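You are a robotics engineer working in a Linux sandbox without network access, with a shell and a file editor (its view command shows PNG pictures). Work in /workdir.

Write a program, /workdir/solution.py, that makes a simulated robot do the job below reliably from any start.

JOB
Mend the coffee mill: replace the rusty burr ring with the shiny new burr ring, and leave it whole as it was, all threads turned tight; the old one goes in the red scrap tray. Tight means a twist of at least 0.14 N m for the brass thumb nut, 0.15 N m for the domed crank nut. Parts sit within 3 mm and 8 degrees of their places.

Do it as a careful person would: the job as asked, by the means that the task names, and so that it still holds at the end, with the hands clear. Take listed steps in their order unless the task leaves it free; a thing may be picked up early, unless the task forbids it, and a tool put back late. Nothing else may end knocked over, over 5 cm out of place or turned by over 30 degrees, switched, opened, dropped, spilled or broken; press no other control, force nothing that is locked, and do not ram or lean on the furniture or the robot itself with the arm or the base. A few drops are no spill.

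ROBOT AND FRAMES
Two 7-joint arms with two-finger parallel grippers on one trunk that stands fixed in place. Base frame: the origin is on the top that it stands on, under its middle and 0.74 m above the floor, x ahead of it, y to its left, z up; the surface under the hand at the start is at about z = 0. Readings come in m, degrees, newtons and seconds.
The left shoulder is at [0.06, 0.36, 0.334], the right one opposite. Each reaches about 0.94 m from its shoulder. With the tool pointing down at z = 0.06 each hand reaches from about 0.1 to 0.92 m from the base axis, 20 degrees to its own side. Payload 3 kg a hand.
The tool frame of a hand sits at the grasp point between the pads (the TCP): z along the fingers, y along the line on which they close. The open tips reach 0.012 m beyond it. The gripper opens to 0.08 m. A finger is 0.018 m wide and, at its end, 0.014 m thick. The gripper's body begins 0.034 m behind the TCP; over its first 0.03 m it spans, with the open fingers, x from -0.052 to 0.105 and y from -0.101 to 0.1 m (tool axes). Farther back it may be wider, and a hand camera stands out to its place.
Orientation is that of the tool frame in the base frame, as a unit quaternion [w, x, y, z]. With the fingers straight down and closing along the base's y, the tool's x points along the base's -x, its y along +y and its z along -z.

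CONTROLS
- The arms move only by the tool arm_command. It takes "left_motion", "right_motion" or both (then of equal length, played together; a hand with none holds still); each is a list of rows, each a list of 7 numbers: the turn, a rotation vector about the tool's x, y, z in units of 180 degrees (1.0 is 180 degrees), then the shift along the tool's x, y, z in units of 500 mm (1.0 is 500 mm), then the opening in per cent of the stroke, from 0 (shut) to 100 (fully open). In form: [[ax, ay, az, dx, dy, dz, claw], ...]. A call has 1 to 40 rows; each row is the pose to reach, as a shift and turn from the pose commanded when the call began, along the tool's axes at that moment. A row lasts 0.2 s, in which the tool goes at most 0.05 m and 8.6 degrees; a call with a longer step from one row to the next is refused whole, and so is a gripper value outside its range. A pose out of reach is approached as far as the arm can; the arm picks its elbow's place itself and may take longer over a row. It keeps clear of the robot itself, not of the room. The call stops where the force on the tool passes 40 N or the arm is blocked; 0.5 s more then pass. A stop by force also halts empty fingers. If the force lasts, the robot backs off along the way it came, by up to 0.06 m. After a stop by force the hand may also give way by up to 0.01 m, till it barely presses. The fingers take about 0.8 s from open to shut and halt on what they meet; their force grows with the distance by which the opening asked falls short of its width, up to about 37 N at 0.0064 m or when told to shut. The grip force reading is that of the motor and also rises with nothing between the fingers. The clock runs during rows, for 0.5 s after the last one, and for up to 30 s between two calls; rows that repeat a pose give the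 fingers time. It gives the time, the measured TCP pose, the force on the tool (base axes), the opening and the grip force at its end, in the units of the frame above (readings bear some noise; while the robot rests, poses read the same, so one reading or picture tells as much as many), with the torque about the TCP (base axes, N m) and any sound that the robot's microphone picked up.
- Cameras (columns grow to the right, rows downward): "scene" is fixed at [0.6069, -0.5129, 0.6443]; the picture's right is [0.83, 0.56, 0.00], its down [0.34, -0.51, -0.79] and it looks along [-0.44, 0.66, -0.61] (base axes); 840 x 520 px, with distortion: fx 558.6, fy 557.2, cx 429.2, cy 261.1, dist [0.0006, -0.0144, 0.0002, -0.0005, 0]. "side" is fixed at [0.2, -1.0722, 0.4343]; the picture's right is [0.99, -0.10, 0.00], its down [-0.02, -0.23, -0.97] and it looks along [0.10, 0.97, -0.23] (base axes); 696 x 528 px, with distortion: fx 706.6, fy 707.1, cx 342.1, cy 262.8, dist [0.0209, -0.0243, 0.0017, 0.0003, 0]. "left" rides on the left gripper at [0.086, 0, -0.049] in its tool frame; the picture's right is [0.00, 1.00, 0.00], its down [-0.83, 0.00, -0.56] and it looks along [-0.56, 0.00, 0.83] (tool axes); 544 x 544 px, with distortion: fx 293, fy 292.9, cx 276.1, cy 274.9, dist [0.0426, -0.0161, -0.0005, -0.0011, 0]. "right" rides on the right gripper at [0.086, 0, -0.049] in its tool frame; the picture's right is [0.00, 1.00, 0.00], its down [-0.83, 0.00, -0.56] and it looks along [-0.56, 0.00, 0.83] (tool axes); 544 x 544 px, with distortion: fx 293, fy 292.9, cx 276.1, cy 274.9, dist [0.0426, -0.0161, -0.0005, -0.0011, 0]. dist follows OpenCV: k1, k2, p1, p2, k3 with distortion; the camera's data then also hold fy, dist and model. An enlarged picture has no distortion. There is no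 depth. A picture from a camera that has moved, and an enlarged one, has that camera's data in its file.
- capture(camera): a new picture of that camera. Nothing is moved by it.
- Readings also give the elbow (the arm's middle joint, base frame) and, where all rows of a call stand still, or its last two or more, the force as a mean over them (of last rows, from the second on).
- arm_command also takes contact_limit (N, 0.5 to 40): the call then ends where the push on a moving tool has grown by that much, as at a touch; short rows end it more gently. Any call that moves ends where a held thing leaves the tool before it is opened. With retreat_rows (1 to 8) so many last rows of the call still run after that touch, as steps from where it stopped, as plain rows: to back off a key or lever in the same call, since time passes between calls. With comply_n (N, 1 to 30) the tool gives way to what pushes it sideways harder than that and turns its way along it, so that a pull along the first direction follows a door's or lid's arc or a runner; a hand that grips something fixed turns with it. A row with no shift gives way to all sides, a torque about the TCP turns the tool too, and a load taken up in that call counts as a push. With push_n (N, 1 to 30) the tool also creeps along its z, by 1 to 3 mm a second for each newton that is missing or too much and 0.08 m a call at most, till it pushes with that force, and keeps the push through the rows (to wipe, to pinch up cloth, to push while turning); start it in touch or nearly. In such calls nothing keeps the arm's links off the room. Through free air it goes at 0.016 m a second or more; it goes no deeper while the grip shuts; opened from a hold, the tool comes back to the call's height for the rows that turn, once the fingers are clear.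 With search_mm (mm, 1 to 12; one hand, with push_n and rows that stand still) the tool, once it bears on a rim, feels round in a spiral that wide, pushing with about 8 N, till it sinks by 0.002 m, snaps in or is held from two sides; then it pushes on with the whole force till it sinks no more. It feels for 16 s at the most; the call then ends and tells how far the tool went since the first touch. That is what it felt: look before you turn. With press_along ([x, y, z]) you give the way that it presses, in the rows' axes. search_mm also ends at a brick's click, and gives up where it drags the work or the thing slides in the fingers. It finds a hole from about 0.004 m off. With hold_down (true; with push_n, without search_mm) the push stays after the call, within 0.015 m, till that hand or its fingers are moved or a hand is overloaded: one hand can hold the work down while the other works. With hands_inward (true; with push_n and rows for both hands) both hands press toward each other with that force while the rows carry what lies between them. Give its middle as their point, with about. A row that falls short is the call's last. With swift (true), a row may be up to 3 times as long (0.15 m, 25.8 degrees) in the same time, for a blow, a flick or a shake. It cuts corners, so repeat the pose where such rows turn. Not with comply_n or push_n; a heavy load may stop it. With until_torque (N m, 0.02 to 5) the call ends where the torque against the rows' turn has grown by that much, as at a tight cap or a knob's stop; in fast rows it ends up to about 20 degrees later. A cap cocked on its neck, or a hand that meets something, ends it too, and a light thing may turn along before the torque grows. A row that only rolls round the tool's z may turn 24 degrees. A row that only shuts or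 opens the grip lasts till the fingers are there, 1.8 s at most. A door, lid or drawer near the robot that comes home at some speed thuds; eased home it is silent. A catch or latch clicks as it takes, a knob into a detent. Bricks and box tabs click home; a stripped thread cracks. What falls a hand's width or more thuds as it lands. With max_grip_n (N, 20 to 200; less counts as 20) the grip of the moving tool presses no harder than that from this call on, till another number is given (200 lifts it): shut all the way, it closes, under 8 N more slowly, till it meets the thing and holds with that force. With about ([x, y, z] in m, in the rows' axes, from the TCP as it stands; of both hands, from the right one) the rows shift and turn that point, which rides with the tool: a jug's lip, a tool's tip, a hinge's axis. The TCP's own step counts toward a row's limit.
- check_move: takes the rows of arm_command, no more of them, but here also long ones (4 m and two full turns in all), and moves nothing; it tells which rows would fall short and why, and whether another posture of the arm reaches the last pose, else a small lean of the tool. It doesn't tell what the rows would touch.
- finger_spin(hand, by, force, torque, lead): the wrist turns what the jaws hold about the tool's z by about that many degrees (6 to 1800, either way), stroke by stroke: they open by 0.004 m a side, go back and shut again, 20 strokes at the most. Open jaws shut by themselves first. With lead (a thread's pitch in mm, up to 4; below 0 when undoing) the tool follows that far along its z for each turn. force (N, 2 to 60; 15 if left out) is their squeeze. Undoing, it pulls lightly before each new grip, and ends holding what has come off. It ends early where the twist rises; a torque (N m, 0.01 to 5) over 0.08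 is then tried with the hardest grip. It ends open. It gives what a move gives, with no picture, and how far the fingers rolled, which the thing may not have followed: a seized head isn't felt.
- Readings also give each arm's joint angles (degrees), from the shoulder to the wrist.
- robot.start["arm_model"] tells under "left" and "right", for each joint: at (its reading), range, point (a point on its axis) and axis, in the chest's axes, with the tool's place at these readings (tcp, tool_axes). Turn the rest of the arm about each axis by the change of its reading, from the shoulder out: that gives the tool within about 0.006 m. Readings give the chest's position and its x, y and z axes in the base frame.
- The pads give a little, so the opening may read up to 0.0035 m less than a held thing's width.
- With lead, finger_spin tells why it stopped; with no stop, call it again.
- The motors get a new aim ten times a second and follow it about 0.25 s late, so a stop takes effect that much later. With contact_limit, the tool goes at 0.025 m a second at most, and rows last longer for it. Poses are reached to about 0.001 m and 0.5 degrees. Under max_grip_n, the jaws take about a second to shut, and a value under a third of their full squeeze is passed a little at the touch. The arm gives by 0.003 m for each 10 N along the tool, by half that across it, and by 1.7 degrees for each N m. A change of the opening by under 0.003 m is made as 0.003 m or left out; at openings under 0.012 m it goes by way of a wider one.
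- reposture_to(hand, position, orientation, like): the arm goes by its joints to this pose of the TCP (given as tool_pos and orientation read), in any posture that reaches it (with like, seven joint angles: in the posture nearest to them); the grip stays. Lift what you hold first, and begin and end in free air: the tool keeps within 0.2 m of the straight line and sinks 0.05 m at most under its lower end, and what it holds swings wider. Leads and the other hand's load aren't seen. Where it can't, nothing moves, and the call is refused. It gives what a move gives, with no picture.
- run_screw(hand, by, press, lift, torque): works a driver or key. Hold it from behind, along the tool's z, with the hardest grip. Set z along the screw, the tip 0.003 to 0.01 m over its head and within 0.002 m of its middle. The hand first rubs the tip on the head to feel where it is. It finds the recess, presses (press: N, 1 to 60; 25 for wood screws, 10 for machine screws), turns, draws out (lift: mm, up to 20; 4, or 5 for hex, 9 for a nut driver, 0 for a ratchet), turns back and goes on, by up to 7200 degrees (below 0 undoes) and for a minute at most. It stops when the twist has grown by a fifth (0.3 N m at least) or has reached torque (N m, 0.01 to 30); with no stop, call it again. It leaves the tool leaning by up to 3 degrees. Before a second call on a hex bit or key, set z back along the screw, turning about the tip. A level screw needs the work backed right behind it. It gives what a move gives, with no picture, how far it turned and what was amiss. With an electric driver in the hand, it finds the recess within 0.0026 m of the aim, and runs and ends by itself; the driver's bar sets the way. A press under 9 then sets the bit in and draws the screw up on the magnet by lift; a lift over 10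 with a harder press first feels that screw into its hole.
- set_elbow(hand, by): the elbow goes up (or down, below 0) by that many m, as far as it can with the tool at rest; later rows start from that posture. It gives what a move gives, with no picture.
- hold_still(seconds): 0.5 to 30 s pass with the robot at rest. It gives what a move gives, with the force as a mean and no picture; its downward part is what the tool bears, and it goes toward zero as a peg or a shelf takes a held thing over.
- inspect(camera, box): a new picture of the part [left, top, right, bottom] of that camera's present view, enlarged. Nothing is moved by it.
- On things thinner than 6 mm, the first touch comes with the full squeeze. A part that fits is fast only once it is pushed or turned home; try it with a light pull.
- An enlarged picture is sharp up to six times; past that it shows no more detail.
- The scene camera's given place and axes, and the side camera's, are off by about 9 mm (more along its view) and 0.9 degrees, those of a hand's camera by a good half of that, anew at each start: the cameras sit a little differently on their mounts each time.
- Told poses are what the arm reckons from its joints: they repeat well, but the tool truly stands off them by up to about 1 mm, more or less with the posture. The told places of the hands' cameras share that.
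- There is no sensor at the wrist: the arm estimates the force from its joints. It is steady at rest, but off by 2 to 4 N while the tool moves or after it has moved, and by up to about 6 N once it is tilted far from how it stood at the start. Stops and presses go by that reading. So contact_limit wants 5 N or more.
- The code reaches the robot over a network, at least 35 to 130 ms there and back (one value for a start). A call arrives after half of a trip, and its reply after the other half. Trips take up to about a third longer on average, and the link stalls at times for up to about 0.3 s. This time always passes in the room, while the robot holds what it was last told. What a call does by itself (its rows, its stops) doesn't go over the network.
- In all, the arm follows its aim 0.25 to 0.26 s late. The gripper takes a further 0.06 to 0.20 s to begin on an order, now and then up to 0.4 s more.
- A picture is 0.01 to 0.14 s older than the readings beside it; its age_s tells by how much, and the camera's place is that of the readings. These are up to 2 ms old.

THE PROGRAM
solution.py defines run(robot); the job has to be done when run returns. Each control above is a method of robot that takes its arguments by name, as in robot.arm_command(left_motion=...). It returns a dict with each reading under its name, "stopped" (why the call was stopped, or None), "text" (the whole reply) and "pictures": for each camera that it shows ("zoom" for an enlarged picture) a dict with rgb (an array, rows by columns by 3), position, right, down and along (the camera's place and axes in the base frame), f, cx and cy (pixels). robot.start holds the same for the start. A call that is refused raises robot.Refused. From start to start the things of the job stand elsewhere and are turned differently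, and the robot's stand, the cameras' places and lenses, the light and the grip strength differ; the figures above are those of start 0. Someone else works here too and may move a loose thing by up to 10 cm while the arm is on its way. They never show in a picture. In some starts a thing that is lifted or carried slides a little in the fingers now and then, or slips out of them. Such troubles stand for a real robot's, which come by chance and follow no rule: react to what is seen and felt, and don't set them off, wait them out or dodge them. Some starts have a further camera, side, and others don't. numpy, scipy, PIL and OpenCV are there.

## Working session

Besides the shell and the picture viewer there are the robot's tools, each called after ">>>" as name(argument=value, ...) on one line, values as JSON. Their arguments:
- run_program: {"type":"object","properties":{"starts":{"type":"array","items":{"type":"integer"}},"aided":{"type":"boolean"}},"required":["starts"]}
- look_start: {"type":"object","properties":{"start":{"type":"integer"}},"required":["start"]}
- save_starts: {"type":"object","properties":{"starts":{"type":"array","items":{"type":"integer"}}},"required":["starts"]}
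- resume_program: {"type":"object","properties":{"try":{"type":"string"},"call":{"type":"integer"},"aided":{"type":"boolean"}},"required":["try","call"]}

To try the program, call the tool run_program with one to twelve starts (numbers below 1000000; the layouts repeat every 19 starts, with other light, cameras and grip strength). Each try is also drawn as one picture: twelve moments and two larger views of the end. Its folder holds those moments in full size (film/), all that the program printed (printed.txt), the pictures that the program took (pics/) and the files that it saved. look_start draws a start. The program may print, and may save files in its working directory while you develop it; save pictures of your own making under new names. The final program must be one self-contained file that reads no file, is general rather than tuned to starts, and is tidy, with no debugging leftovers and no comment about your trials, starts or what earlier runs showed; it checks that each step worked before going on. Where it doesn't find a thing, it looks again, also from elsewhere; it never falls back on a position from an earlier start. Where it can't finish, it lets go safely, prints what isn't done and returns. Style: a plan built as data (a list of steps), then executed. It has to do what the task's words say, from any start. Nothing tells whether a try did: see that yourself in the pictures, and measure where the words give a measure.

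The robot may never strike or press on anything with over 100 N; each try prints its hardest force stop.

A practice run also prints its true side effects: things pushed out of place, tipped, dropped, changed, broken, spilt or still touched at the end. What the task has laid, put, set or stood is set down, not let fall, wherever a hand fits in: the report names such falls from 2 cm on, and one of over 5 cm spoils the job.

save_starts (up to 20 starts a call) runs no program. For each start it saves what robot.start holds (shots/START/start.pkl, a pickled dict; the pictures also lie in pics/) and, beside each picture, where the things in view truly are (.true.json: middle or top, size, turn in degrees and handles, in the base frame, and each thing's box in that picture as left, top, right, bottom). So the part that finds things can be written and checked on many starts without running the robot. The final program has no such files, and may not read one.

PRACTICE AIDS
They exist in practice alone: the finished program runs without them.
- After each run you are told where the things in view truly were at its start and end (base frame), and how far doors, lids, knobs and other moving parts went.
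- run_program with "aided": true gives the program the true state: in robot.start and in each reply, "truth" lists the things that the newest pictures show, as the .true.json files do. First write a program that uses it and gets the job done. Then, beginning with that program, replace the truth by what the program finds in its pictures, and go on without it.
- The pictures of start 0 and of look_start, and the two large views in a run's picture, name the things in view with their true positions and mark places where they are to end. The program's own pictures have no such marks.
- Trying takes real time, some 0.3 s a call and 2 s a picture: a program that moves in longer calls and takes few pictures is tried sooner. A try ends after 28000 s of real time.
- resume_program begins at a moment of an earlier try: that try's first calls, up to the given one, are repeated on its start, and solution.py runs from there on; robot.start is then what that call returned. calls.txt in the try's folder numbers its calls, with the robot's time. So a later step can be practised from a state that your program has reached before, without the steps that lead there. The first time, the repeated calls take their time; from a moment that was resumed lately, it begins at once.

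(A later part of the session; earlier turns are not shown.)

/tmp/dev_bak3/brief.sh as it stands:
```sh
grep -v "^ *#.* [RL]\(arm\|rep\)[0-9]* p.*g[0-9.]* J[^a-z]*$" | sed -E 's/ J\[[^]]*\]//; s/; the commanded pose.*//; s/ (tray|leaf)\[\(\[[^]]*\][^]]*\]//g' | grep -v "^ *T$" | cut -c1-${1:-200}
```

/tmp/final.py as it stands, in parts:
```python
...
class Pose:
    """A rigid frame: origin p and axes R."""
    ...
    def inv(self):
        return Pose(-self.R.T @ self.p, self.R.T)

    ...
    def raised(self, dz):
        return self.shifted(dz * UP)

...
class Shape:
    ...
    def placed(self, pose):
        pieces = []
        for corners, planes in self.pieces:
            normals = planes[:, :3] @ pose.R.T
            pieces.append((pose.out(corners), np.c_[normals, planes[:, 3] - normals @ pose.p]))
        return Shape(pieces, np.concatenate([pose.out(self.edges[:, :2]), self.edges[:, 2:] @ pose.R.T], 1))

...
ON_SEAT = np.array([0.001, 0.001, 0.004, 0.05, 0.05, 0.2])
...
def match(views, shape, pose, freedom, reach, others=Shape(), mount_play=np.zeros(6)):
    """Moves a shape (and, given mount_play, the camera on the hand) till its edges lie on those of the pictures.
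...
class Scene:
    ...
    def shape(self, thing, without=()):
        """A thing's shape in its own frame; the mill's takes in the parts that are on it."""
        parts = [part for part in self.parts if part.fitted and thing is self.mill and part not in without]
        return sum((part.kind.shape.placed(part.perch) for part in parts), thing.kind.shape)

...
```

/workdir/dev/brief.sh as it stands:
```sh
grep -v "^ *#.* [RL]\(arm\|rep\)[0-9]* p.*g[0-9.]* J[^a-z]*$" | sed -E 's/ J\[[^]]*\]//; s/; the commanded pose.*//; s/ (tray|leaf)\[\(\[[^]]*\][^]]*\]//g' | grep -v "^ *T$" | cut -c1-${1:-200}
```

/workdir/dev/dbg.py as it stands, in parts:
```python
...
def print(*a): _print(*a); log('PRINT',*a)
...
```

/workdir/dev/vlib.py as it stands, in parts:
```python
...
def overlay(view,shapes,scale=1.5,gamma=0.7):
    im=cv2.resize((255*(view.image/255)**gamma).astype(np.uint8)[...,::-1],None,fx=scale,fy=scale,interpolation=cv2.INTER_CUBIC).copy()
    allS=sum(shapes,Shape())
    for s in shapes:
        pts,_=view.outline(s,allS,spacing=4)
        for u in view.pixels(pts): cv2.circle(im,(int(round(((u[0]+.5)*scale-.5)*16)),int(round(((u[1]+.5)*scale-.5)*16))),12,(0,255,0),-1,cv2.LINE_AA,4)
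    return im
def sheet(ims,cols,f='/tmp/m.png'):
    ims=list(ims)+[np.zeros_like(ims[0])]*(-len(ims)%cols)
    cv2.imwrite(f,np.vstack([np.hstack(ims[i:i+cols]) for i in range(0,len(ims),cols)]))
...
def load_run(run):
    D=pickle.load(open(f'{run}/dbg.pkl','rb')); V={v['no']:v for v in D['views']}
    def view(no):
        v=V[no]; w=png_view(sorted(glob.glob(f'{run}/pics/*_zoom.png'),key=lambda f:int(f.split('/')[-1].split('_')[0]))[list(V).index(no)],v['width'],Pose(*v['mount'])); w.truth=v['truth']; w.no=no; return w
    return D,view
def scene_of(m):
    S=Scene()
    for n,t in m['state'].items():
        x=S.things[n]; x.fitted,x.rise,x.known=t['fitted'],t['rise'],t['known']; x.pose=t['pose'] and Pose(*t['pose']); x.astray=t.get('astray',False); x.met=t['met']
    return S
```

```bash
cd /workdir; sed -n 516,706p runs/047_start60/log.txt | sed -E 's/ (new|hopper|rusty|tray|leaf|crank|dome)\[\(\[[^]]*\][^]]*\]//g; s/ J\[[^]]*\]//; s/; the commanded.*//; s/stopped in row ([0-9]+) \(right hand\): the force on the tool changed.*/STOP\1/' | grep -v "^ *T$" | cut -c1-200
```

```text
    #349 t664.8 Rarm4 p[0.2745, 0.1671, 0.2598] F[-0.4, 0.4, -0.3] Tz0.12 w0.0211 g37.8  
        T thumb[([0.276, 0.167, 0.255], -88.0, 0), ([0.16, 0.052, 0.008], 110.0, 0)]
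  =best_match coffee mill (0.2751,0.1671,0.0000|-64.0,0.0) ([348, 350], 0.69) was (0.2743,0.1670,0.0000|-64.2,0.0)
        T thumb[([0.276, 0.167, 0.254], -88.0, 0), ([0.16, 0.052, 0.008], 110.0, 0)]
  =check_load  first thumb nut  inside [-0.2  0.  -0.5][ 0.  0. -0.] seen [ 0.5 -0.1 -1. ][-0.   0.8 -0.2] ([351], 0.86)
    #352 t667.1 Rarm3 p[0.3399, 0.1449, 0.2002] F[-0.8, 0.9, 1.0] Tz-0.09 w0.0211 g37.7  
        T thumb[([0.341, 0.145, 0.195], -88.0, 0), ([0.16, 0.052, 0.008], 110.0, 0)]
    #353 t668.5 Rarm4 p[0.3396, 0.1452, 0.1259] F[-0.9, 0.1, 0.4] Tz0.01 w0.0211 g37.7  
        T thumb[([0.34, 0.146, 0.121], -88.0, 0), ([0.16, 0.052, 0.008], 110.0, 0)]
    #354 t670.5 Rarm9 p[0.3392, 0.1454, 0.1203] F[-0.3, 0.9, 2.0] Tz0.03 w0.0211 g38.8 STOP7
        T thumb[([0.34, 0.146, 0.115], -87.0, 0), ([0.16, 0.052, 0.008], 110.0, 0)]
    #355 t672.2 Rarm6 p[0.3406, 0.1463, 0.1189] F[-1.7, 0.5, 12.7] Tz0.02 w0.0211 g38.2  
        T thumb[([0.341, 0.146, 0.114], -86.0, 7), ([0.16, 0.052, 0.008], 110.0, 0)]
  =lower  err [1.1 1.3 4.9] F[-1.7  0.5 12.7] first thumb nut
    #356 t673.8 Rarm5 p[0.3408, 0.1462, 0.1189] F[-0.8, 0.1, 13.0] Tz0.04 w0.0211 g37.9  
        T thumb[([0.342, 0.146, 0.114], -86.0, 7), ([0.16, 0.052, 0.008], 110.0, 0)]
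  =check_load  first thumb nut  inside [-0.1 -0.  -0.8][-0.  -6.6  0. ] seen [ 0.6 -0.1 -1.2][-0.1 -6.6 -0.2] ([357], 0.82)
    #358 t675.5 Rarm3 p[0.3401, 0.1456, 0.119] F[-0.1, 1.2, 5.6] Tz0.04 w0.0211 g37.7  
        T thumb[([0.341, 0.146, 0.114], -86.0, 8), ([0.16, 0.052, 0.008], 110.0, 0)]
    #359 t676.6 Rarm3 p[0.3396, 0.1448, 0.1232] F[-0.5, -0.5, 0.0] Tz0.11 w0.0211 g38.0  
        T thumb[([0.341, 0.145, 0.119], -86.0, 2), ([0.16, 0.052, 0.008], 110.0, 0)]
    #360 t678.0 Rarm7 p[0.3399, 0.1446, 0.1195] F[-1.2, -0.2, 2.4] Tz0.15 w0.0211 g37.9 STOP4
        T thumb[([0.341, 0.145, 0.115], -86.0, 2), ([0.16, 0.052, 0.008], 110.0, 0)]
    #361 t679.6 Rarm5 p[0.3409, 0.1461, 0.1189] F[1.2, -0.9, 12.2] Tz0.1 w0.0211 g38.0  
        T thumb[([0.342, 0.147, 0.115], -84.0, 5), ([0.16, 0.052, 0.008], 110.0, 0)]
  =lower  err [1.4 1.2 5.1] F[ 1.2 -0.9 12.2] first thumb nut
    #362 t681.2 Rarm5 p[0.3408, 0.1462, 0.1189] F[0.9, -0.6, 12.3] Tz0.1 w0.0211 g37.8  
  =check_load  first thumb nut  inside [-0. -0. -1.][ -0.  -10.7   0. ] seen [ 0.8 -0.2 -1.3][ -0.1 -11.7  -0.3] ([363], 0.8)
    #364 t682.8 Rarm3 p[0.34, 0.1459, 0.1191] F[0.3, -0.3, 4.6] Tz0.07 w0.0211 g38.0  
        T thumb[([0.341, 0.146, 0.115], -84.0, 5), ([0.16, 0.052, 0.008], 110.0, 0)]
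    #365 t684.1 Rarm4 p[0.3394, 0.1453, 0.1229] F[-0.4, -1.1, -0.4] Tz-0.13 w0.0211 g38.2  
        T thumb[([0.341, 0.146, 0.118], -84.0, 2), ([0.16, 0.052, 0.008], 110.0, 0)]
    #366 t685.9 Rarm7 p[0.3393, 0.1455, 0.119] F[-0.2, 0.4, 2.5] Tz-0.03 w0.0211 g38.5 STOP6
        T thumb[([0.341, 0.146, 0.115], -84.0, 2), ([0.16, 0.052, 0.008], 110.0, 0)]
    #367 t687.5 Rarm5 p[0.3401, 0.1459, 0.1189] F[-1.5, -0.8, 12.0] Tz-0.05 w0.0208 g37.9  
        T thumb[([0.341, 0.146, 0.115], -83.0, 4), ([0.16, 0.052, 0.008], 110.0, 0)]
  =lower  err [0.6 1.  5.3] F[-1.5 -0.8 12. ] first thumb nut
    #368 t689.0 Rarm5 p[0.3403, 0.146, 0.1188] F[-0.8, -0.4, 11.8] Tz-0.03 w0.0208 g38.6  
        T thumb[([0.342, 0.146, 0.115], -83.0, 4), ([0.16, 0.052, 0.008], 110.0, 0)]
  =check_load  first thumb nut  inside [ 0.  -0.  -1.1][ -0.  -11.8   0. ] seen [ 0.8 -0.2 -1.4][ -0.1 -14.5  -0.4] ([369], 0.78)
    #370 t690.7 Rarm3 p[0.3404, 0.1459, 0.1188] F[-0.7, 1.0, 4.6] Tz-0.03 w0.0208 g38.0  
        T thumb[([0.342, 0.146, 0.115], -83.0, 5), ([0.16, 0.052, 0.008], 110.0, 0)]
    #371 t692.3 Rarm4 p[0.3395, 0.1444, 0.1223] F[-0.7, -0.8, -0.4] Tz-0.04 w0.0208 g38.3  
        T thumb[([0.341, 0.145, 0.118], -83.0, 4), ([0.16, 0.052, 0.008], 110.0, 0)]
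    #372 t694.0 Rarm7 p[0.3397, 0.1451, 0.1188] F[-0.5, -1.2, 1.5] Tz-0.07 w0.0208 g37.8 STOP6
        T thumb[([0.341, 0.145, 0.115], -82.0, 5), ([0.16, 0.052, 0.008], 110.0, 0)]
    #373 t695.7 Rarm5 p[0.3398, 0.1456, 0.1181] F[-0.2, -2.5, 11.4] Tz-0.07 w0.0208 g37.8  
        T thumb[([0.341, 0.146, 0.114], -80.0, 9), ([0.16, 0.052, 0.008], 110.0, 0)]
  =lower  err [0.2 0.6 4.6] F[-0.2 -2.5 11.4] first thumb nut
    #374 t697.3 Rarm5 p[0.3397, 0.1455, 0.118] F[-0.6, -2.7, 11.3] Tz-0.06 w0.0208 g38.9  
  =check_load  first thumb nut  inside [ 0.1 -0.  -1.2][ -0.  -16.2   0. ] seen [ 1.  -0.2 -1.5][  0.  -19.9  -0.4] ([375], 0.78)
    #376 t698.9 Rarm3 p[0.3395, 0.1454, 0.118] F[-0.1, -1.4, 4.6] Tz-0.07 w0.0208 g38.4  
    #377 t700.1 Rarm3 p[0.3392, 0.1445, 0.1216] F[-0.7, -0.8, 0.7] Tz-0.09 w0.0208 g37.7  
        T thumb[([0.341, 0.145, 0.118], -80.0, 5), ([0.16, 0.052, 0.008], 110.0, 0)]
    #378 t701.9 Rarm7 p[0.3397, 0.1449, 0.1184] F[-1.3, -1.4, 1.8] Tz0.02 w0.0208 g38.1 STOP6
        T thumb[([0.341, 0.145, 0.115], -80.0, 5), ([0.16, 0.052, 0.008], 110.0, 0)]
    #379 t703.6 Rarm5 p[0.3398, 0.145, 0.1184] F[0.5, -1.4, 2.0] Tz0.06 w0.0208 g38.7 STOP5
        T thumb[([0.341, 0.146, 0.115], -80.0, 5), ([0.16, 0.052, 0.008], 110.0, 0)]
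  =lower  err [ 0.2 -0.   5.1] F[ 0.5 -1.4  2. ] first thumb nut
    #380 t705.1 Rarm5 p[0.3398, 0.1451, 0.1184] F[0.6, -1.1, 1.6] Tz0.05 w0.0208 g38.3  
  =check_load  first thumb nut  inside [ 0.1 -0.  -1.1][ -0.  -16.2   0. ] seen [ 1.  -0.2 -1.4][  0.  -19.9  -0.5] ([381], 0.71)
    #382 t707.9 Rarm8 p[0.3393, 0.1447, 0.1424] F[-0.8, -0.3, -1.1] Tz-0.03 w0.0208 g38.1  
        T thumb[([0.341, 0.145, 0.139], -80.0, 5), ([0.16, 0.052, 0.008], 110.0, 0)]
PRINT screw on the first thumb nut: the first thumb nut does not go home
  recover  
    #383 t708.6 Rarm1 p[0.3395, 0.1448, 0.1423] F[-0.8, -0.3, -1.1] Tz-0.03 w0.0208 g37.7  
    #384 t710.2 Rarm5 p[0.3396, 0.1451, 0.1622] F[-0.3, -1.5, -2.2] Tz0.08 w0.0208 g37.7  
        T thumb[([0.341, 0.146, 0.158], -80.0, 5), ([0.16, 0.052, 0.008], 110.0, 0)]
    #385 t711.0 Rarm1 p[0.3389, 0.1449, 0.1999] F[-0.4, 0.5, -0.8] Tz0.02 w0.0208 g37.6  
        T thumb[([0.34, 0.145, 0.196], -80.0, 5), ([0.16, 0.052, 0.008], 110.0, 0)]
    #386 t712.2 Rarm3 p[0.2738, 0.1667, 0.2602] F[0.1, -0.5, -0.6] Tz-0.05 w0.0208 g38.1  
        T thumb[([0.275, 0.167, 0.256], -80.0, 5), ([0.16, 0.052, 0.008], 110.0, 0)]
  park  
  travel  merit 1.97 to (0.3033,-0.0092,0.2600|-120.0,180.0) end (0.3033,-0.0092,0.0168|-120.0,180.0) q[ 57. -15.  -1. 147.  -0.  48.  -4.]
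    #387 t716.0 Rrep0 p[0.3028, -0.0094, 0.26] F[-1.0, 1.1, 0.5] Tz0.04 w0.0208 g38.0  
        T thumb[([0.303, -0.01, 0.256], 133.0, 21), ([0.16, 0.052, 0.008], 110.0, 0)]
    #388 t716.8 Rarm1 p[0.3029, -0.0093, 0.26] F[-1.0, 1.0, 0.4] Tz0.04 w0.0208 g37.7  
  =check_load  first thumb nut  inside [ 0.1 -0.  -1.2][ -0.  -16.2   0. ] seen [ 1.  -0.1 -1.5][  0.  -20.1  -0.5] ([390], 0.83)
    #391 t718.9 Rarm5 p[0.3034, -0.0099, 0.074] F[-0.9, -0.1, 1.3] Tz0.11 w0.0208 g38.1  
        T thumb[([0.304, -0.01, 0.07], 133.0, 21), ([0.16, 0.052, 0.008], 110.0, 0)]
    #392 t721.3 Rarm9 p[0.3039, -0.0093, 0.0321] F[0.1, 0.1, 0.5] Tz0.29 w0.0208 g38.3  
        T thumb[([0.304, -0.009, 0.028], 133.0, 21), ([0.16, 0.052, 0.008], 110.0, 0)]
    #393 t724.1 Rarm11 p[0.304, -0.0092, 0.0141] F[-0.5, -0.4, 0.9] Tz0.2 w0.0208 g37.9 STOP11
        T thumb[([0.304, -0.009, 0.01], 133.0, 21), ([0.16, 0.052, 0.008], 110.0, 0)]
  =lower  err [ 0.7  0.  -0.6] F[-0.5 -0.4  0.9] first thumb nut
    #394 t725.1 Rarm1 p[0.304, -0.0092, 0.014] F[-0.5, -0.5, 1.0] Tz0.2 w0.0348 g0.1  
        T thumb[([0.306, -0.006, 0.008], 132.0, 0), ([0.16, 0.052, 0.008], 110.0, 0)]
  find first thumb nut 
  hunt first thumb nut 
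  travel  merit 2.00 to (0.3647,-0.1119,0.2600|-60.0,180.0) end (0.4086,0.0520,0.2600|30.0,180.0) q[ 39. -21.   0. 153.   0.  49. -81.]
    #395 t726.4 Rarm2 p[0.3033, -0.0099, 0.0738] F[0.0, 0.6, -0.9] Tz-0.01 w0.0348 g0.0  
    #396 t727.9 Rarm5 p[0.3031, -0.0096, 0.2596] F[-0.5, 0.4, -1.0] Tz0.1 w0.0348 g0.0  
    #397 t730.5 Rrep0 p[0.3645, -0.1121, 0.2597] F[-1.8, 2.0, 0.1] Tz0.0 w0.0348 g0.1  
    #398 t731.3 Rarm1 p[0.3646, -0.112, 0.2597] F[-1.8, 2.0, 0.2] Tz0.0 w0.0348 g0.1  
    #400 t732.6 Rarm1 p[0.3646, -0.112, 0.2597] F[-1.7, 2.0, 0.2] Tz-0.01 w0.0799 g0.0  
    #401 t733.5 Rarm2 p[0.3646, -0.112, 0.2597] F[-1.7, 2.0, 0.2] Tz-0.01 w0.0799 g0.0  
    #403 t736.8 Rarm13 p[0.4087, 0.0518, 0.2599] F[-0.1, -1.2, -0.5] Tz0.15 w0.0799 g0.1  
  =locate first thumb nut at [ 0.305 -0.008  0.   ] (0.3080,-0.0079,0.0000|-3.4,0.0) mid [ 0.308  -0.0079  0.008 ] ([402, 404], np.float64(0.89)) 5s
STEP refit first thumb nut call 404 t736.8
  =ease_if_turned  0 1.85
  =ease_of_taking first thumb nut 1 grips 1.89 0
  pick_up first thumb nut 
  travel  merit 1.89 to (0.3080,-0.0079,0.2600|-63.4,180.0) end (0.3080,-0.0079,0.2600|-123.4,180.0) q[ 55. -14.   0. 146.   0.  48. -62.]
    #405 t746.5 Rrep0 p[0.3083, -0.0081, 0.2597] F[0.7, 0.5, 0.4] Tz0.05 w0.0799 g0.1  
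    #406 t747.2 Rarm1 p[0.3083, -0.0081, 0.2597] F[0.6, 0.5, 0.5] Tz0.05 w0.0799 g0.1  
    #408 t749.0 Rarm1 p[0.3083, -0.0081, 0.2596] F[0.5, 0.6, 0.5] Tz0.05 w0.0389 g0.2  
    #409 t750.7 Rarm6 p[0.3081, -0.0082, 0.0735] F[-1.1, -0.1, 0.9] Tz0.06 w0.0389 g0.1  
    #411 t752.2 Rarm4 p[0.3083, -0.0081, 0.0735] F[-0.9, -0.5, 0.6] Tz0.06 w0.0389 g0.1  
  =best_match first thumb nut (0.3061,-0.0057,0.0000|-3.4,0.0) ([410, 412], 0.74) was (0.3080,-0.0079,0.0000|-3.4,0.0)
  =locate first thumb nut at [ 0.308 -0.008  0.008] (0.3061,-0.0056,0.0000|1.3,0.0) mid [ 0.3061 -0.0056  0.008 ] ([410, 412], np.float64(0.63)) 4s
    #413 t757.2 Rarm1 p[0.3058, -0.0058, 0.0737] F[-0.1, -0.7, 0.2] Tz0.01 w0.0389 g0.1  
    #414 t758.0 Rarm1 p[0.3056, -0.0057, 0.0736] F[0.1, -1.2, 0.6] Tz0.02 w0.0389 g0.1  
    #415 t761.2 Rarm13 p[0.306, -0.0055, 0.0135] F[-1.0, 0.0, 1.7] Tz0.11 w0.0389 g0.0  
    #416 t762.3 Rarm1 p[0.306, -0.0055, 0.0134] F[-1.1, 0.1, 1.5] Tz0.12 w0.0208 g37.3  
  =check_load  first thumb nut fresh inside [ 0.1  0.  -0.1][0. 0. 0.] seen [ 0.4 -0.1 -0.6][-0.1 -0.9  0. ] ([417], 0.73)
    #418 t764.0 Rarm3 p[0.3058, -0.0058, 0.0432] F[-1.3, 0.6, -0.1] Tz0.17 w0.0208 g38.2  
        T thumb[([0.306, -0.006, 0.038], 132.0, 0), ([0.16, 0.052, 0.008], 110.0, 0)]
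  insert first thumb nut 
  travel  merit 1.93 to (0.2751,0.1671,0.2600|-31.5,180.0) end (0.3394,0.1450,0.1140|-66.5,180.0) q[ 66.   8.   2. 119.  -0.  52. -80.]
    #419 t764.9 Rarm1 p[0.3057, -0.0051, 0.0738] F[0.1, 0.2, -1.1] Tz-0.04 w0.0208 g38.1  
        T thumb[([0.306, -0.006, 0.068], 132.0, 0), ([0.16, 0.052, 0.008], 110.0, 0)]
    #420 t766.5 Rarm5 p[0.306, -0.0054, 0.2597] F[-0.1, 0.6, -1.7] Tz0.0 w0.0208 g38.3  
        T thumb[([0.306, -0.006, 0.254], 132.0, 0), ([0.16, 0.052, 0.008], 110.0, 0)]
    #421 t769.2 Rrep0 p[0.2751, 0.1673, 0.2606] F[-0.1, -1.6, 0.1] Tz-0.08 w0.0205 g38.9  
        T thumb[([0.276, 0.167, 0.252], -137.0, 0), ([0.16, 0.052, 0.008], 110.0, 0)]
    #422 t770.0 Rarm1 p[0.2754, 0.1671, 0.2603] F[-1.3, -1.3, -0.2] Tz-0.05 w0.0205 g38.0  
        T thumb[([0.276, 0.167, 0.252], -136.0, 0), ([0.16, 0.052, 0.008], 110.0, 0)]
    #424 t771.1 Rarm2 p[0.2754, 0.1671, 0.2602] F[-1.2, -1.2, 0.0] Tz-0.06 w0.0205 g37.5  
    #426 t772.5 Rarm4 p[0.2751, 0.1674, 0.2597] F[0.8, -1.5, 1.0] Tz0.13 w0.0205 g37.5  
        T thumb[([0.276, 0.168, 0.251], -77.0, 0), ([0.16, 0.052, 0.008], 110.0, 0)]
  =best_match coffee mill (0.2751,0.1671,0.0000|-64.0,0.0) ([425, 427], 0.62) was (0.2751,0.1671,0.0000|-64.0,0.0)
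  =check_load  first thumb nut  inside [ 0.1 -0.   2.4][-0. -0.  0.] seen [ 0.4 -0.1  1.9][-0.1  0.9  0. ] ([428], 0.9)
    #429 t774.8 Rarm3 p[0.3393, 0.1444, 0.1997] F[-0.1, 0.2, 0.1] Tz0.04 w0.0205 g37.9  
        T thumb[([0.34, 0.145, 0.192], -77.0, 0), ([0.16, 0.052, 0.008], 110.0, 0)]
    #430 t776.1 Rarm4 p[0.3393, 0.1449, 0.1289] F[-0.8, 0.8, 0.0] Tz0.0 w0.0205 g38.1  
        T thumb[([0.34, 0.145, 0.121], -77.0, 0), ([0.16, 0.052, 0.008], 110.0, 0)]
    #431 t777.9 Rarm9 p[0.3391, 0.1453, 0.1231] F[-0.8, 0.0, 1.8] Tz0.04 w0.0205 g38.3 STOP6
        T thumb[([0.34, 0.145, 0.115], -77.0, 0), ([0.16, 0.052, 0.008], 110.0, 0)]
    #432 t779.7 Rarm6 p[0.3395, 0.1452, 0.123] F[-0.5, -0.6, 0.9] Tz0.01 w0.0205 g38.8 STOP6
        T thumb[([0.34, 0.145, 0.115], -76.0, 1), ([0.16, 0.052, 0.008], 110.0, 0)]
  =lower  err [0.3 0.4 6.1] F[-0.5 -0.6  0.9] first thumb nut
    #433 t781.3 Rarm5 p[0.3393, 0.1454, 0.123] F[-0.6, -0.2, 0.4] Tz0.01 w0.0205 g37.8  
        T thumb[([0.34, 0.146, 0.115], -76.0, 1), ([0.16, 0.052, 0.008], 110.0, 0)]
  =check_load  first thumb nut  inside [ 0.1 -0.   2.4][-0. -0. -0.] seen [ 0.4 -0.1  1.9][-0.1  0.3  0.1] ([434], 0.84)
  feel_in  
    #435 t786.2 Rarm3 p[0.3367, 0.1436, 0.117] F[-1.7, -0.5, 1.7] Tz0.07 w0.0205 g38.0 stopped in row 3 (right hand): it sank and bears again, or is held from two sides
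        T thumb[([0.338, 0.144, 0.109], -76.0, 0), ([0.16, 0.052, 0.008], 110.0, 0)]
    #436 t787.7 Rarm1 p[0.3368, 0.1436, 0.117] F[-1.9, 0.4, 1.3] Tz0.06 w0.0297 g0.1  
  screw_down first thumb nut 
    #437 t788.5 Rarm1 p[0.337, 0.1433, 0.114] F[-0.7, 0.3, 1.5] Tz0.08 w0.0297 g0.0  
    #438 t796.8 Rarm30 p[0.3375, 0.1437, 0.1137] F[-0.4, 2.9, 0.9] Tz0.01 w0.0211 g38.5  
        T thumb[([0.338, 0.144, 0.108], -1.0, 0), ([0.16, 0.052, 0.008], 110.0, 0)]
    #439 t807.2 Rarm33 p[0.3374, 0.1436, 0.114] F[-0.3, 0.0, 0.9] Tz0.07 w0.0208 g38.3  
        T thumb[([0.338, 0.143, 0.107], 72.0, 0), ([0.16, 0.052, 0.008], 110.0, 0)]
    #440 t817.2 Rarm33 p[0.3373, 0.1441, 0.1136] F[1.0, 3.8, 0.1] Tz0.13 w0.0213 g38.1  
        T thumb[([0.338, 0.144, 0.107], 146.0, 0), ([0.16, 0.052, 0.008], 110.0, 0)]
    #441 t826.8 Rarm33 p[0.3375, 0.1437, 0.114] F[-0.3, 1.5, -0.3] Tz0.05 w0.0205 g38.1  
        T thumb[([0.338, 0.143, 0.106], -141.0, 0), ([0.16, 0.052, 0.008], 110.0, 0)]
    #442 t836.9 Rarm33 p[0.3374, 0.1442, 0.1135] F[1.2, 4.0, 0.6] Tz0.09 w0.0211 g37.5  
        T thumb[([0.338, 0.143, 0.105], -67.0, 0), ([0.16, 0.052, 0.008], 110.0, 0)]
    #443 t837.7 Rarm1 p[0.3374, 0.1442, 0.1135] F[-1.3, 1.0, 0.6] Tz0.08 w0.0211 g37.9  
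    #444 t847.3 Rarm33 p[0.3378, 0.1444, 0.1138] F[0.7, 4.5, 0.5] Tz-0.07 w0.0208 g38.1  
        T thumb[([0.338, 0.144, 0.104], 3.0, 0), ([0.16, 0.052, 0.008], 110.0, 0)]
    #445 t848.1 Rarm1 p[0.3378, 0.1444, 0.1137] F[-1.5, 0.7, 0.6] Tz-0.08 w0.0208 g38.2  
    #446 t858.0 Rarm33 p[0.338, 0.1444, 0.1136] F[1.6, 3.5, -0.8] Tz-0.15 w0.0208 g37.9  
        T box[([0.275, 0.167, 0.087], -65.0, 0)] thumb[([0.338, 0.144, 0.103], 76.0, 0), ([0.16, 0.052, 0.008], 110.0, 0)]
    #447 t864.6 Rarm22 p[0.3381, 0.1444, 0.1137] F[0.5, 2.3, 0.1] Tz0.25 w0.0208 g37.9  
        T thumb[([0.338, 0.144, 0.103], -108.0, 0), ([0.16, 0.052, 0.008], 110.0, 0)]
    #448 t869.4 Rarm17 p[0.3372, 0.1445, 0.1135] F[-1.4, 3.5, -0.2] Tz0.07 w0.0211 g37.8  
        T box[([0.275, 0.168, 0.087], -65.0, 0)] thumb[([0.339, 0.144, 0.103], -109.0, 0), ([0.16, 0.052, 0.008], 110.0, 0)]
    #449 t874.2 Rarm15 p[0.3377, 0.1445, 0.1141] F[-1.9, -2.2, 2.4] Tz0.09 w0.0208 g38.4  
        T thumb[([0.339, 0.144, 0.103], -110.0, 0), ([0.16, 0.052, 0.008], 110.0, 0)]
    #450 t875.1 Rarm1 p[0.3377, 0.1445, 0.114] F[-0.9, 0.6, -0.1] Tz-0.09 w0.03 g0.0  
    #451 t875.9 Rarm1 p[0.3373, 0.1446, 0.1139] F[-1.3, 0.2, 0.4] Tz0.02 w0.03 g0.1  
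    #452 t888.9 Rfin0 p[0.3378, 0.1441, 0.1137] F[-0.7, -0.5, -0.4] Tz-0.03 w0.0335 g0.1 the twist at the wrist rose to the torque asked for fingers rolled: 1.0 | strokes: 2 | stopped: the twist at th
        T box[([0.275, 0.167, 0.087], -65.0, 0)]
  =resists  0.182 True
    #453 t890.1 Rarm1 p[0.3378, 0.1441, 0.1136] F[-0.6, -0.5, -0.4] Tz-0.03 w0.0297 g0.0  
    #454 t891.1 Rarm2 p[0.3376, 0.1441, 0.1135] F[-0.8, 0.4, -0.4] Tz-0.11 w0.0297 g0.0  
    #455 t895.3 Rarm14 p[0.3378, 0.1444, 0.1136] F[-0.9, 0.9, 0.7] Tz-0.03 w0.0208 g38.0  
        T box[([0.275, 0.168, 0.087], -65.0, 0)]
    #456 t899.8 Rarm15 p[0.3371, 0.1445, 0.1143] F[-0.8, 2.9, 0.5] Tz0.24 w0.0208 g38.2  
        T thumb[([0.339, 0.144, 0.103], -111.0, 0), ([0.16, 0.052, 0.008], 110.0, 0)]
    #457 t901.2 Rarm1 p[0.3371, 0.1445, 0.1142] F[-0.4, 0.1, 0.5] Tz0.08 w0.03 g0.2  
    #458 t902.2 Rarm2 p[0.3371, 0.1442, 0.1143] F[-0.8, 0.9, -0.1] Tz0.01 w0.03 g0.2  
    #459 t903.4 Rarm3 p[0.3373, 0.1442, 0.2] F[-1.1, 0.5, -0.2] Tz-0.09 w0.03 g0.0  
    #460 t904.5 Rarm3 p[0.2754, 0.1672, 0.2604] F[-0.3, -0.9, -0.5] Tz-0.05 w0.03 g0.1  
    #461 t905.5 Rarm2 p[0.2756, 0.1672, 0.2599] F[-1.1, -0.1, -0.9] Tz-0.06 w0.03 g0.0  
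    #463 t906.9 Rarm4 p[0.2751, 0.1671, 0.2597] F[-1.8, -0.5, -0.5] Tz0.06 w0.03 g0.1  
  =best_match coffee mill (0.2761,0.1675,0.0000|-64.2,0.0) ([462, 464], 0.68) was (0.2751,0.1671,0.0000|-64.0,0.0)
PRINT screw on the first thumb nut: the first thumb nut is not right down
```

```bash
cd /workdir; sed -n 706,863p runs/047_start60/log.txt | bash dev/brief.sh 170 | grep -v "^ *T " | head -60; cat dev/v.py; cat dev/vlib.py
```

```text
PRINT screw on the first thumb nut: the first thumb nut is not right down
  recover  
STEP refit first thumb nut call 467 t910.6
  =ease_if_turned  0 1.85
  travel  merit 1.97 to (0.2761,0.1675,0.2600|-31.7,180.0) end (0.3403,0.1451,0.1140|-66.7,180.0) q[ 66.   8.   2. 119.  -0.  53. -80.]
  =best_match coffee mill (0.2764,0.1676,0.0000|-64.1,0.0) ([472, 474], 0.63) was (0.2761,0.1675,0.0000|-64.2,0.0)
  screw_down first thumb nut 
    #499 t1030.2 Rfin0 p[0.3424, 0.1453, 0.1143] F[-0.6, 0.5, 0.1] Tz-0.08 w0.0338 g0.0  fingers rolled: 12.0 | strokes: 2
  =resists  0.182 False
    #507 t1057.0 Rfin0 p[0.3421, 0.1464, 0.1136] F[-0.7, 1.0, 0.3] Tz-0.05 w0.0329 g0.0  fingers rolled: 12.0 | strokes: 2
  =resists  0.182 False
    #514 t1075.4 Rfin0 p[0.3421, 0.1455, 0.1144] F[-0.4, 0.4, -0.6] Tz0.12 w0.0329 g0.0  fingers rolled: 12.0 | strokes: 1
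  =resists  0.182 False
    #523 t1100.6 Rfin0 p[0.3433, 0.1469, 0.1138] F[-0.4, 1.6, 0.6] Tz0.16 w0.0329 g0.0 the twist at the wrist rose to the torque asked for fingers rolled: 1.0 | strokes: 
  =resists  0.182 True
  =best_match coffee mill (0.2750,0.1680,0.0000|-64.7,0.0) ([535, 537], 0.36) was (0.2764,0.1676,0.0000|-64.1,0.0)
PRINT screw on the first thumb nut: the first thumb nut is not on its seat
  recover  
STEP refit first thumb nut call 540 t1123.0
  =ease_if_turned  0 1.85
  find first thumb nut 
  hunt first thumb nut 
  travel  merit 1.76 to (0.2350,0.1680,0.3150|180.0,180.0) end (0.2750,0.1280,0.3150|-90.0,180.0) q[ 71.   2.   0. 118.  -0.  59.  72.]
  =locate first thumb nut at [0.275 0.168 0.11 ] (0.3464,0.1482,0.0945|-1.2,3.1) mid [0.346  0.1482 0.1025] ([546, 548], np.float64(0.72)) 6s
  travel  merit 1.97 to (0.2750,0.1680,0.2600|-32.2,180.0) end (0.3391,0.1451,0.1140|-67.2,180.0) q[ 66.   8.   2. 119.  -0.  53. -80.]
  =best_match coffee mill (0.2744,0.1678,0.0000|-64.8,0.0) ([553, 555], 0.35) was (0.2750,0.1680,0.0000|-64.7,0.0)
  =best_match coffee mill (0.2821,0.1714,0.0000|-64.8,0.0) ([553, 555], 0.68) was (0.2750,0.1680,0.0000|-64.7,0.0)
  screw_down first thumb nut 
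    #571 t1199.0 Rfin0 p[0.3452, 0.1471, 0.1135] F[0.4, 0.2, 0.4] Tz-0.05 w0.0329 g0.0 the twist at the wrist rose to the torque asked for fingers rolled: 1.0 | strokes: 
  =resists  0.182 True
  =best_match coffee mill (0.2838,0.1721,0.0000|-65.2,0.0) ([582, 584], 0.7) was (0.2821,0.1714,0.0000|-64.8,0.0)
  =confirm first thumb nut [ 0.1 -0.1  3.1][3.  1.5 0. ] ([582, 584, 585], 0.78)
STEP refit second thumb nut call 585 t1216.8
import sys
exec(open('/workdir/dev/vlib.py').read())
run=sys.argv[1]; D,view=load_run('/workdir/runs/'+run); ims=[]
for no in map(int,sys.argv[2].split(',')):
    v=view(no); m=[m for m in D['matches'] if no in m['views']]
    if not m: ims.append(overlay(v,[],1.0)); continue
    m=m[-1]; S=scene_of(m); t=S.things[m['name']]
    P=v.tool@Pose(*m['pose']) if m['kind']=='hand' else Pose(*m['pose'])
    im=overlay(v,[S.shape(t).placed(P)],1.0); cv2.putText(im,f"{no} {m['name']} {m['support']}",(5,20),0,0.6,(0,255,255),2); ims.append(im)
sheet(ims,min(3,len(ims)))
import glob,json,pickle,time,os
for _f in sorted(glob.glob('/workdir/dev/a[0-9]_*.py')): exec(compile(open(_f).read(),_f,'exec'))
def load_views(f,tags=None):
    out=[]
    for v in pickle.load(open(f,'rb')):
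        if tags and v['tag'] not in tags: continue
        p=dict(v['pic'])
        if 'dist' in p:
            p['rgb']=cv2.undistort(p['rgb'],np.array([[p['f'],0,p['cx']],[0,p['fy'],p['cy']],[0,0,1]]),np.array(p['dist']))
        w=View(p,finger_shape(v['width']),NOMINAL_MOUNT); w.tag=v['tag']; w.truth=v.get('truth',[]); out.append(w)
    return out
def png_view(f,width,mount=NOMINAL_MOUNT):
    p=json.load(open(f.replace('.png','.json'))); p['rgb']=cv2.imread(f)[...,::-1].copy()
    if 'dist' in p: p['rgb']=cv2.undistort(p['rgb'],np.array([[p['f'],0,p['cx']],[0,p['fy'],p['cy']],[0,0,1]]),np.array(p['dist']))
    return View(p,finger_shape(width),mount)
def overlay(view,shapes,scale=1.5,gamma=0.7):
    im=cv2.resize((255*(view.image/255)**gamma).astype(np.uint8)[...,::-1],None,fx=scale,fy=scale,interpolation=cv2.INTER_CUBIC).copy()
    allS=sum(shapes,Shape())
    for s in shapes:
        pts,_=view.outline(s,allS,spacing=4)
        for u in view.pixels(pts): cv2.circle(im,(int(round(((u[0]+.5)*scale-.5)*16)),int(round(((u[1]+.5)*scale-.5)*16))),12,(0,255,0),-1,cv2.LINE_AA,4)
    return im
def sheet(ims,cols,f='/tmp/m.png'):
    ims=list(ims)+[np.zeros_like(ims[0])]*(-len(ims)%cols)
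    cv2.imwrite(f,np.vstack([np.hstack(ims[i:i+cols]) for i in range(0,len(ims),cols)]))
def ortho(view,pose,half,n=700,grid=0.005,gamma=0.7):
    g=(np.arange(n)-n/2)*2*half/n; X,Y=np.meshgrid(g,-g); P=pose.out(np.stack([X,Y,0*X],-1))
    im=cv2.remap((255*(view.image/255)**gamma).astype(np.uint8)[...,::-1],view.pixels(P).astype(np.float32),None,cv2.INTER_CUBIC).copy()
    k=int(half/grid)
    for i in range(-k,k+1):
        u=int(round(n/2+i*grid*n/2/half))
        for j in range(-k,k+1): cv2.circle(im,(u,int(round(n/2+j*grid*n/2/half))),2 if i*j==0 else 1,(0,255,0),-1)
        if i%2==0: cv2.putText(im,f'{i*grid*1000:.0f}',(u-8,12),0,0.4,(255,255,0),1)
    return im
def mill_truth(views):
    for v in views:
        for t in v.truth:
            if t['name']=='coffee mill box': return standing(vec(*t['centre'][:2]),t['yaw'])
def mdesc(m):
    d=NOMINAL_MOUNT.inv()@m; return f'{(d.p*1000).round(2)} {np.degrees(rotvec(d.R)).round(2)}'
def whole():
    return BOX+HOPPER.placed(standing(0.09*UP,45))+THUMB_NUT.at(*STUDS[0][:2],0.095)+THUMB_NUT.at(*STUDS[1][:2],0.095)+CRANK.at(0,0,0.147)+DOME_NUT.at(0,0,0.161)
def truth_of(run):
    T={}
    for v in pickle.load(open(f'{run}/views.pkl','rb')):
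        for t in v['truth']: T[t['name']]=t
    s=run.split('start')[1]
    for f in glob.glob(f'/workdir/shots/{s}/pics/*.true.json'):
        for t in json.load(open(f))['things']: T.setdefault(t['name'],t)
    return T
def tpose(t): return standing(vec(*(t.get('centre') or t['top'])[:2]),t['yaw'])
def load_run(run):
    D=pickle.load(open(f'{run}/dbg.pkl','rb')); V={v['no']:v for v in D['views']}
    def view(no):
        v=V[no]; w=png_view(sorted(glob.glob(f'{run}/pics/*_zoom.png'),key=lambda f:int(f.split('/')[-1].split('_')[0]))[list(V).index(no)],v['width'],Pose(*v['mount'])); w.truth=v['truth']; w.no=no; return w
    return D,view
def scene_of(m):
    S=Scene()
    for n,t in m['state'].items():
        x=S.things[n]; x.fitted,x.rise,x.known=t['fitted'],t['rise'],t['known']; x.pose=t['pose'] and Pose(*t['pose']); x.astray=t.get('astray',False); x.met=t['met']
    return S
```

```bash
cd /workdir; grep "=confirm" runs/04[5-7]*/log.txt | grep "thumb\|dome" | sed 's/.*runs.//; s/log.txt: *=confirm//' | awk '{print}' | cut -c1-120 | head -70; cat > /tmp/t4.py <<'EOF'
exec(open('/workdir/dev/vlib.py').read())
D,view=load_run('/workdir/runs/047_start60')
m=[m for m in D['matches'] if m['views']==[462,464]][-1]
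S=scene_of(m); mill=S.mill; mill.pose=Pose(*m['pose']); part=S.things['first thumb nut']
nos=[v['no'] for v in D['views'] if 461<v['no']<468]; print(nos)
views=[view(n) for n in nos]
seat, others = mill.pose @ part.seat, S.shape(mill, [part]).placed(mill.pose)
for rise in (0,0.004,0.008,0.014):
    p,s=match(views,part.kind.shape,seat.raised(rise),ON_SEAT*[1,1,1,1,1,0],0.003,others); d=seat.inv()@p; print(rise,(d.p*1000).round(1),round(d.tilt,1),round(s,2))
    if rise==0: p0=p
sheet([overlay(v,[part.kind.shape.placed(seat)],1.0) for v in views],3)
EOF
python3 /tmp/t4.py
```

```text
045_start49/ first thumb nut [-0.2  0.1  0.6][-0.1  1.2  0. ] ([358, 360, 361], 0.82)
045_start49/ second thumb nut [0.1 0.  1. ][-1.1  0.7 -0. ] ([413, 415, 416], 0.81)
045_start49/ domed nut [0.  0.  0.2][-0.2 -0.3 -0. ] ([506, 508, 509], 0.76)
045_start49/ domed nut [-0.2  0.4  0.5][-0.1  0.   0. ] ([558, 560, 561], 0.78)
045_start60/ first thumb nut [ 0.4 -0.7  3. ][ 1.5 -0.3  0. ] ([1487, 1489, 1490], 0.77)
045_start67/ first thumb nut [-0.   0.2  2. ][ 0.2 -1.6 -0. ] ([482, 484, 485], 0.83)
045_start67/ second thumb nut [0.1 0.3 1.7][-1.1  1.1  0. ] ([538, 540, 541], 0.77)
045_start67/ domed nut [-0.1 -0.3 -0.1][-0.5 -0.4 -0. ] ([627, 629, 630], 0.79)
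045_start67/ domed nut [-0.1 -0.2 -0.1][-0.4 -0.1 -0. ] ([685, 687, 688], 0.81)
046_start5/ first thumb nut [ 0.1 -0.5  1.7][0.8 0.3 0. ] ([366, 368, 369], 0.78)
046_start5/ second thumb nut [0.1 0.  1. ][-0.5  1.5 -0. ] ([424, 426, 427], 0.82)
046_start5/ domed nut [0.2 0.2 0.6][0.2 0.1 0. ] ([541, 543, 544], 0.82)
046_start5/ domed nut [0.1 0.2 0.7][ 0.1  0.  -0. ] ([592, 594, 595], 0.83)
046_start50/ first thumb nut [ 0.3 -0.   1.7][ 1.3 -0.2 -0. ] ([457, 459, 460], 0.72)
046_start50/ second thumb nut [-0.1 -0.4  0.6][-1.3  1.2 -0. ] ([538, 540, 541], 0.81)
046_start50/ domed nut [-0.1  0.3  0.8][-0.4  0.3 -0. ] ([741, 743, 744], 0.75)
046_start50/ domed nut [-0.1  0.   0.5][-0.5  0.2  0. ] ([794, 796, 797], 0.73)
046_start53/ first thumb nut [0.4 0.4 1.1][ 1.7 -1.3 -0. ] ([521, 523, 524], 0.81)
046_start53/ second thumb nut [-0.1  0.   1.7][-1.8  1.   0. ] ([576, 578, 579], 0.76)
046_start53/ domed nut [-0.1 -0.   0.2][-0.3  0.  -0. ] ([759, 761, 762], 0.8)
046_start53/ domed nut [-0.1  0.   0.4][-0.2  0.3 -0. ] ([812, 814, 815], 0.79)
046_start6/ first thumb nut [0.3 0.1 1. ][ 1.3 -1.4  0. ] ([482, 484, 485], 0.72)
046_start6/ second thumb nut [-0.4  0.2  2.3][-1.1  0.1 -0. ] ([571, 573, 574], 0.78)
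046_start6/ domed nut [ 0.  -0.1  0.1][-0.2  0.1  0. ] ([664, 666, 667], 0.74)
046_start6/ domed nut [ 0.1 -0.1  0.4][-0.3  0.  -0. ] ([715, 717, 718], 0.73)
046_start60/ first thumb nut [ 0.6 -0.1  2.2][ 1.8 -1.1 -0. ] ([465, 467, 468], 0.76)
046_start60/ second thumb nut [-0.1 -0.4  0.5][-0.9  0.6  0. ] ([526, 528, 529], 0.8)
047_start60/ first thumb nut [ 0.1 -0.1  3.1][3.  1.5 0. ] ([582, 584, 585], 0.78)
047_start60/ second thumb nut [-0.2 -0.5 -0.1][-0.6  0.8  0. ] ([643, 645, 646], 0.8)
047_start60/ domed nut [0.3 0.2 0.2][ 0.2 -0.3  0. ] ([735, 737, 738], 0.78)
047_start60/ domed nut [-0.   0.   0.3][-0.  -0.1  0. ] ([795, 797, 798], 0.8)
047_start68/ first thumb nut [-0.4  0.1  1.6][0.2 0.7 0. ] ([367, 369, 370], 0.81)
047_start68/ second thumb nut [ 0.  -0.1  1. ][-0.8  1.1  0. ] ([425, 427, 428], 0.8)
047_start68/ domed nut [-0.2  0.2  0.9][ 0.1 -0.1 -0. ] ([521, 523, 524], 0.79)
047_start68/ domed nut [-0.5  0.2  0.9][ 0. -0.  0.] ([575, 577, 578], 0.77)
047_start69/ first thumb nut [0.  0.1 1.9][ 0.5 -1.2  0. ] ([408, 410, 411], 0.84)
047_start69/ second thumb nut [-0.2  0.3  2.2][-1.2  0.3  0. ] ([464, 466, 467], 0.73)
047_start69/ domed nut [-0.   0.3  0.7][-0.1  0.2 -0. ] ([578, 580, 581], 0.81)
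047_start69/ domed nut [-0.1  0.2  0.6][-0.2 -0.1  0. ] ([630, 632, 633], 0.81)
047_start71/ first thumb nut [0.4 0.3 0.6][ 1.8 -1.5 -0. ] ([410, 412, 413], 0.78)
047_start71/ second thumb nut [-0.3  0.   2.2][-1.5 -0.1 -0. ] ([550, 552, 553], 0.79)
047_start71/ domed nut [ 0.1 -0.1  0.1][-0.5  0.1  0. ] ([774, 776, 777], 0.79)
047_start71/ domed nut [0.1 0.  0. ][-0.3  0.   0. ] ([825, 827, 828], 0.78)
[462, 464, 465]
0 [ 0.  -0.3  1.9] 1.2 0.74
0.004 [-0.1 -0.1  2.3] 2.1 0.75
0.008 [-0.  -0.2  2.9] 1.9 0.75
0.014 [ 0.6 -0.5  6.3] 0.7 0.78
```

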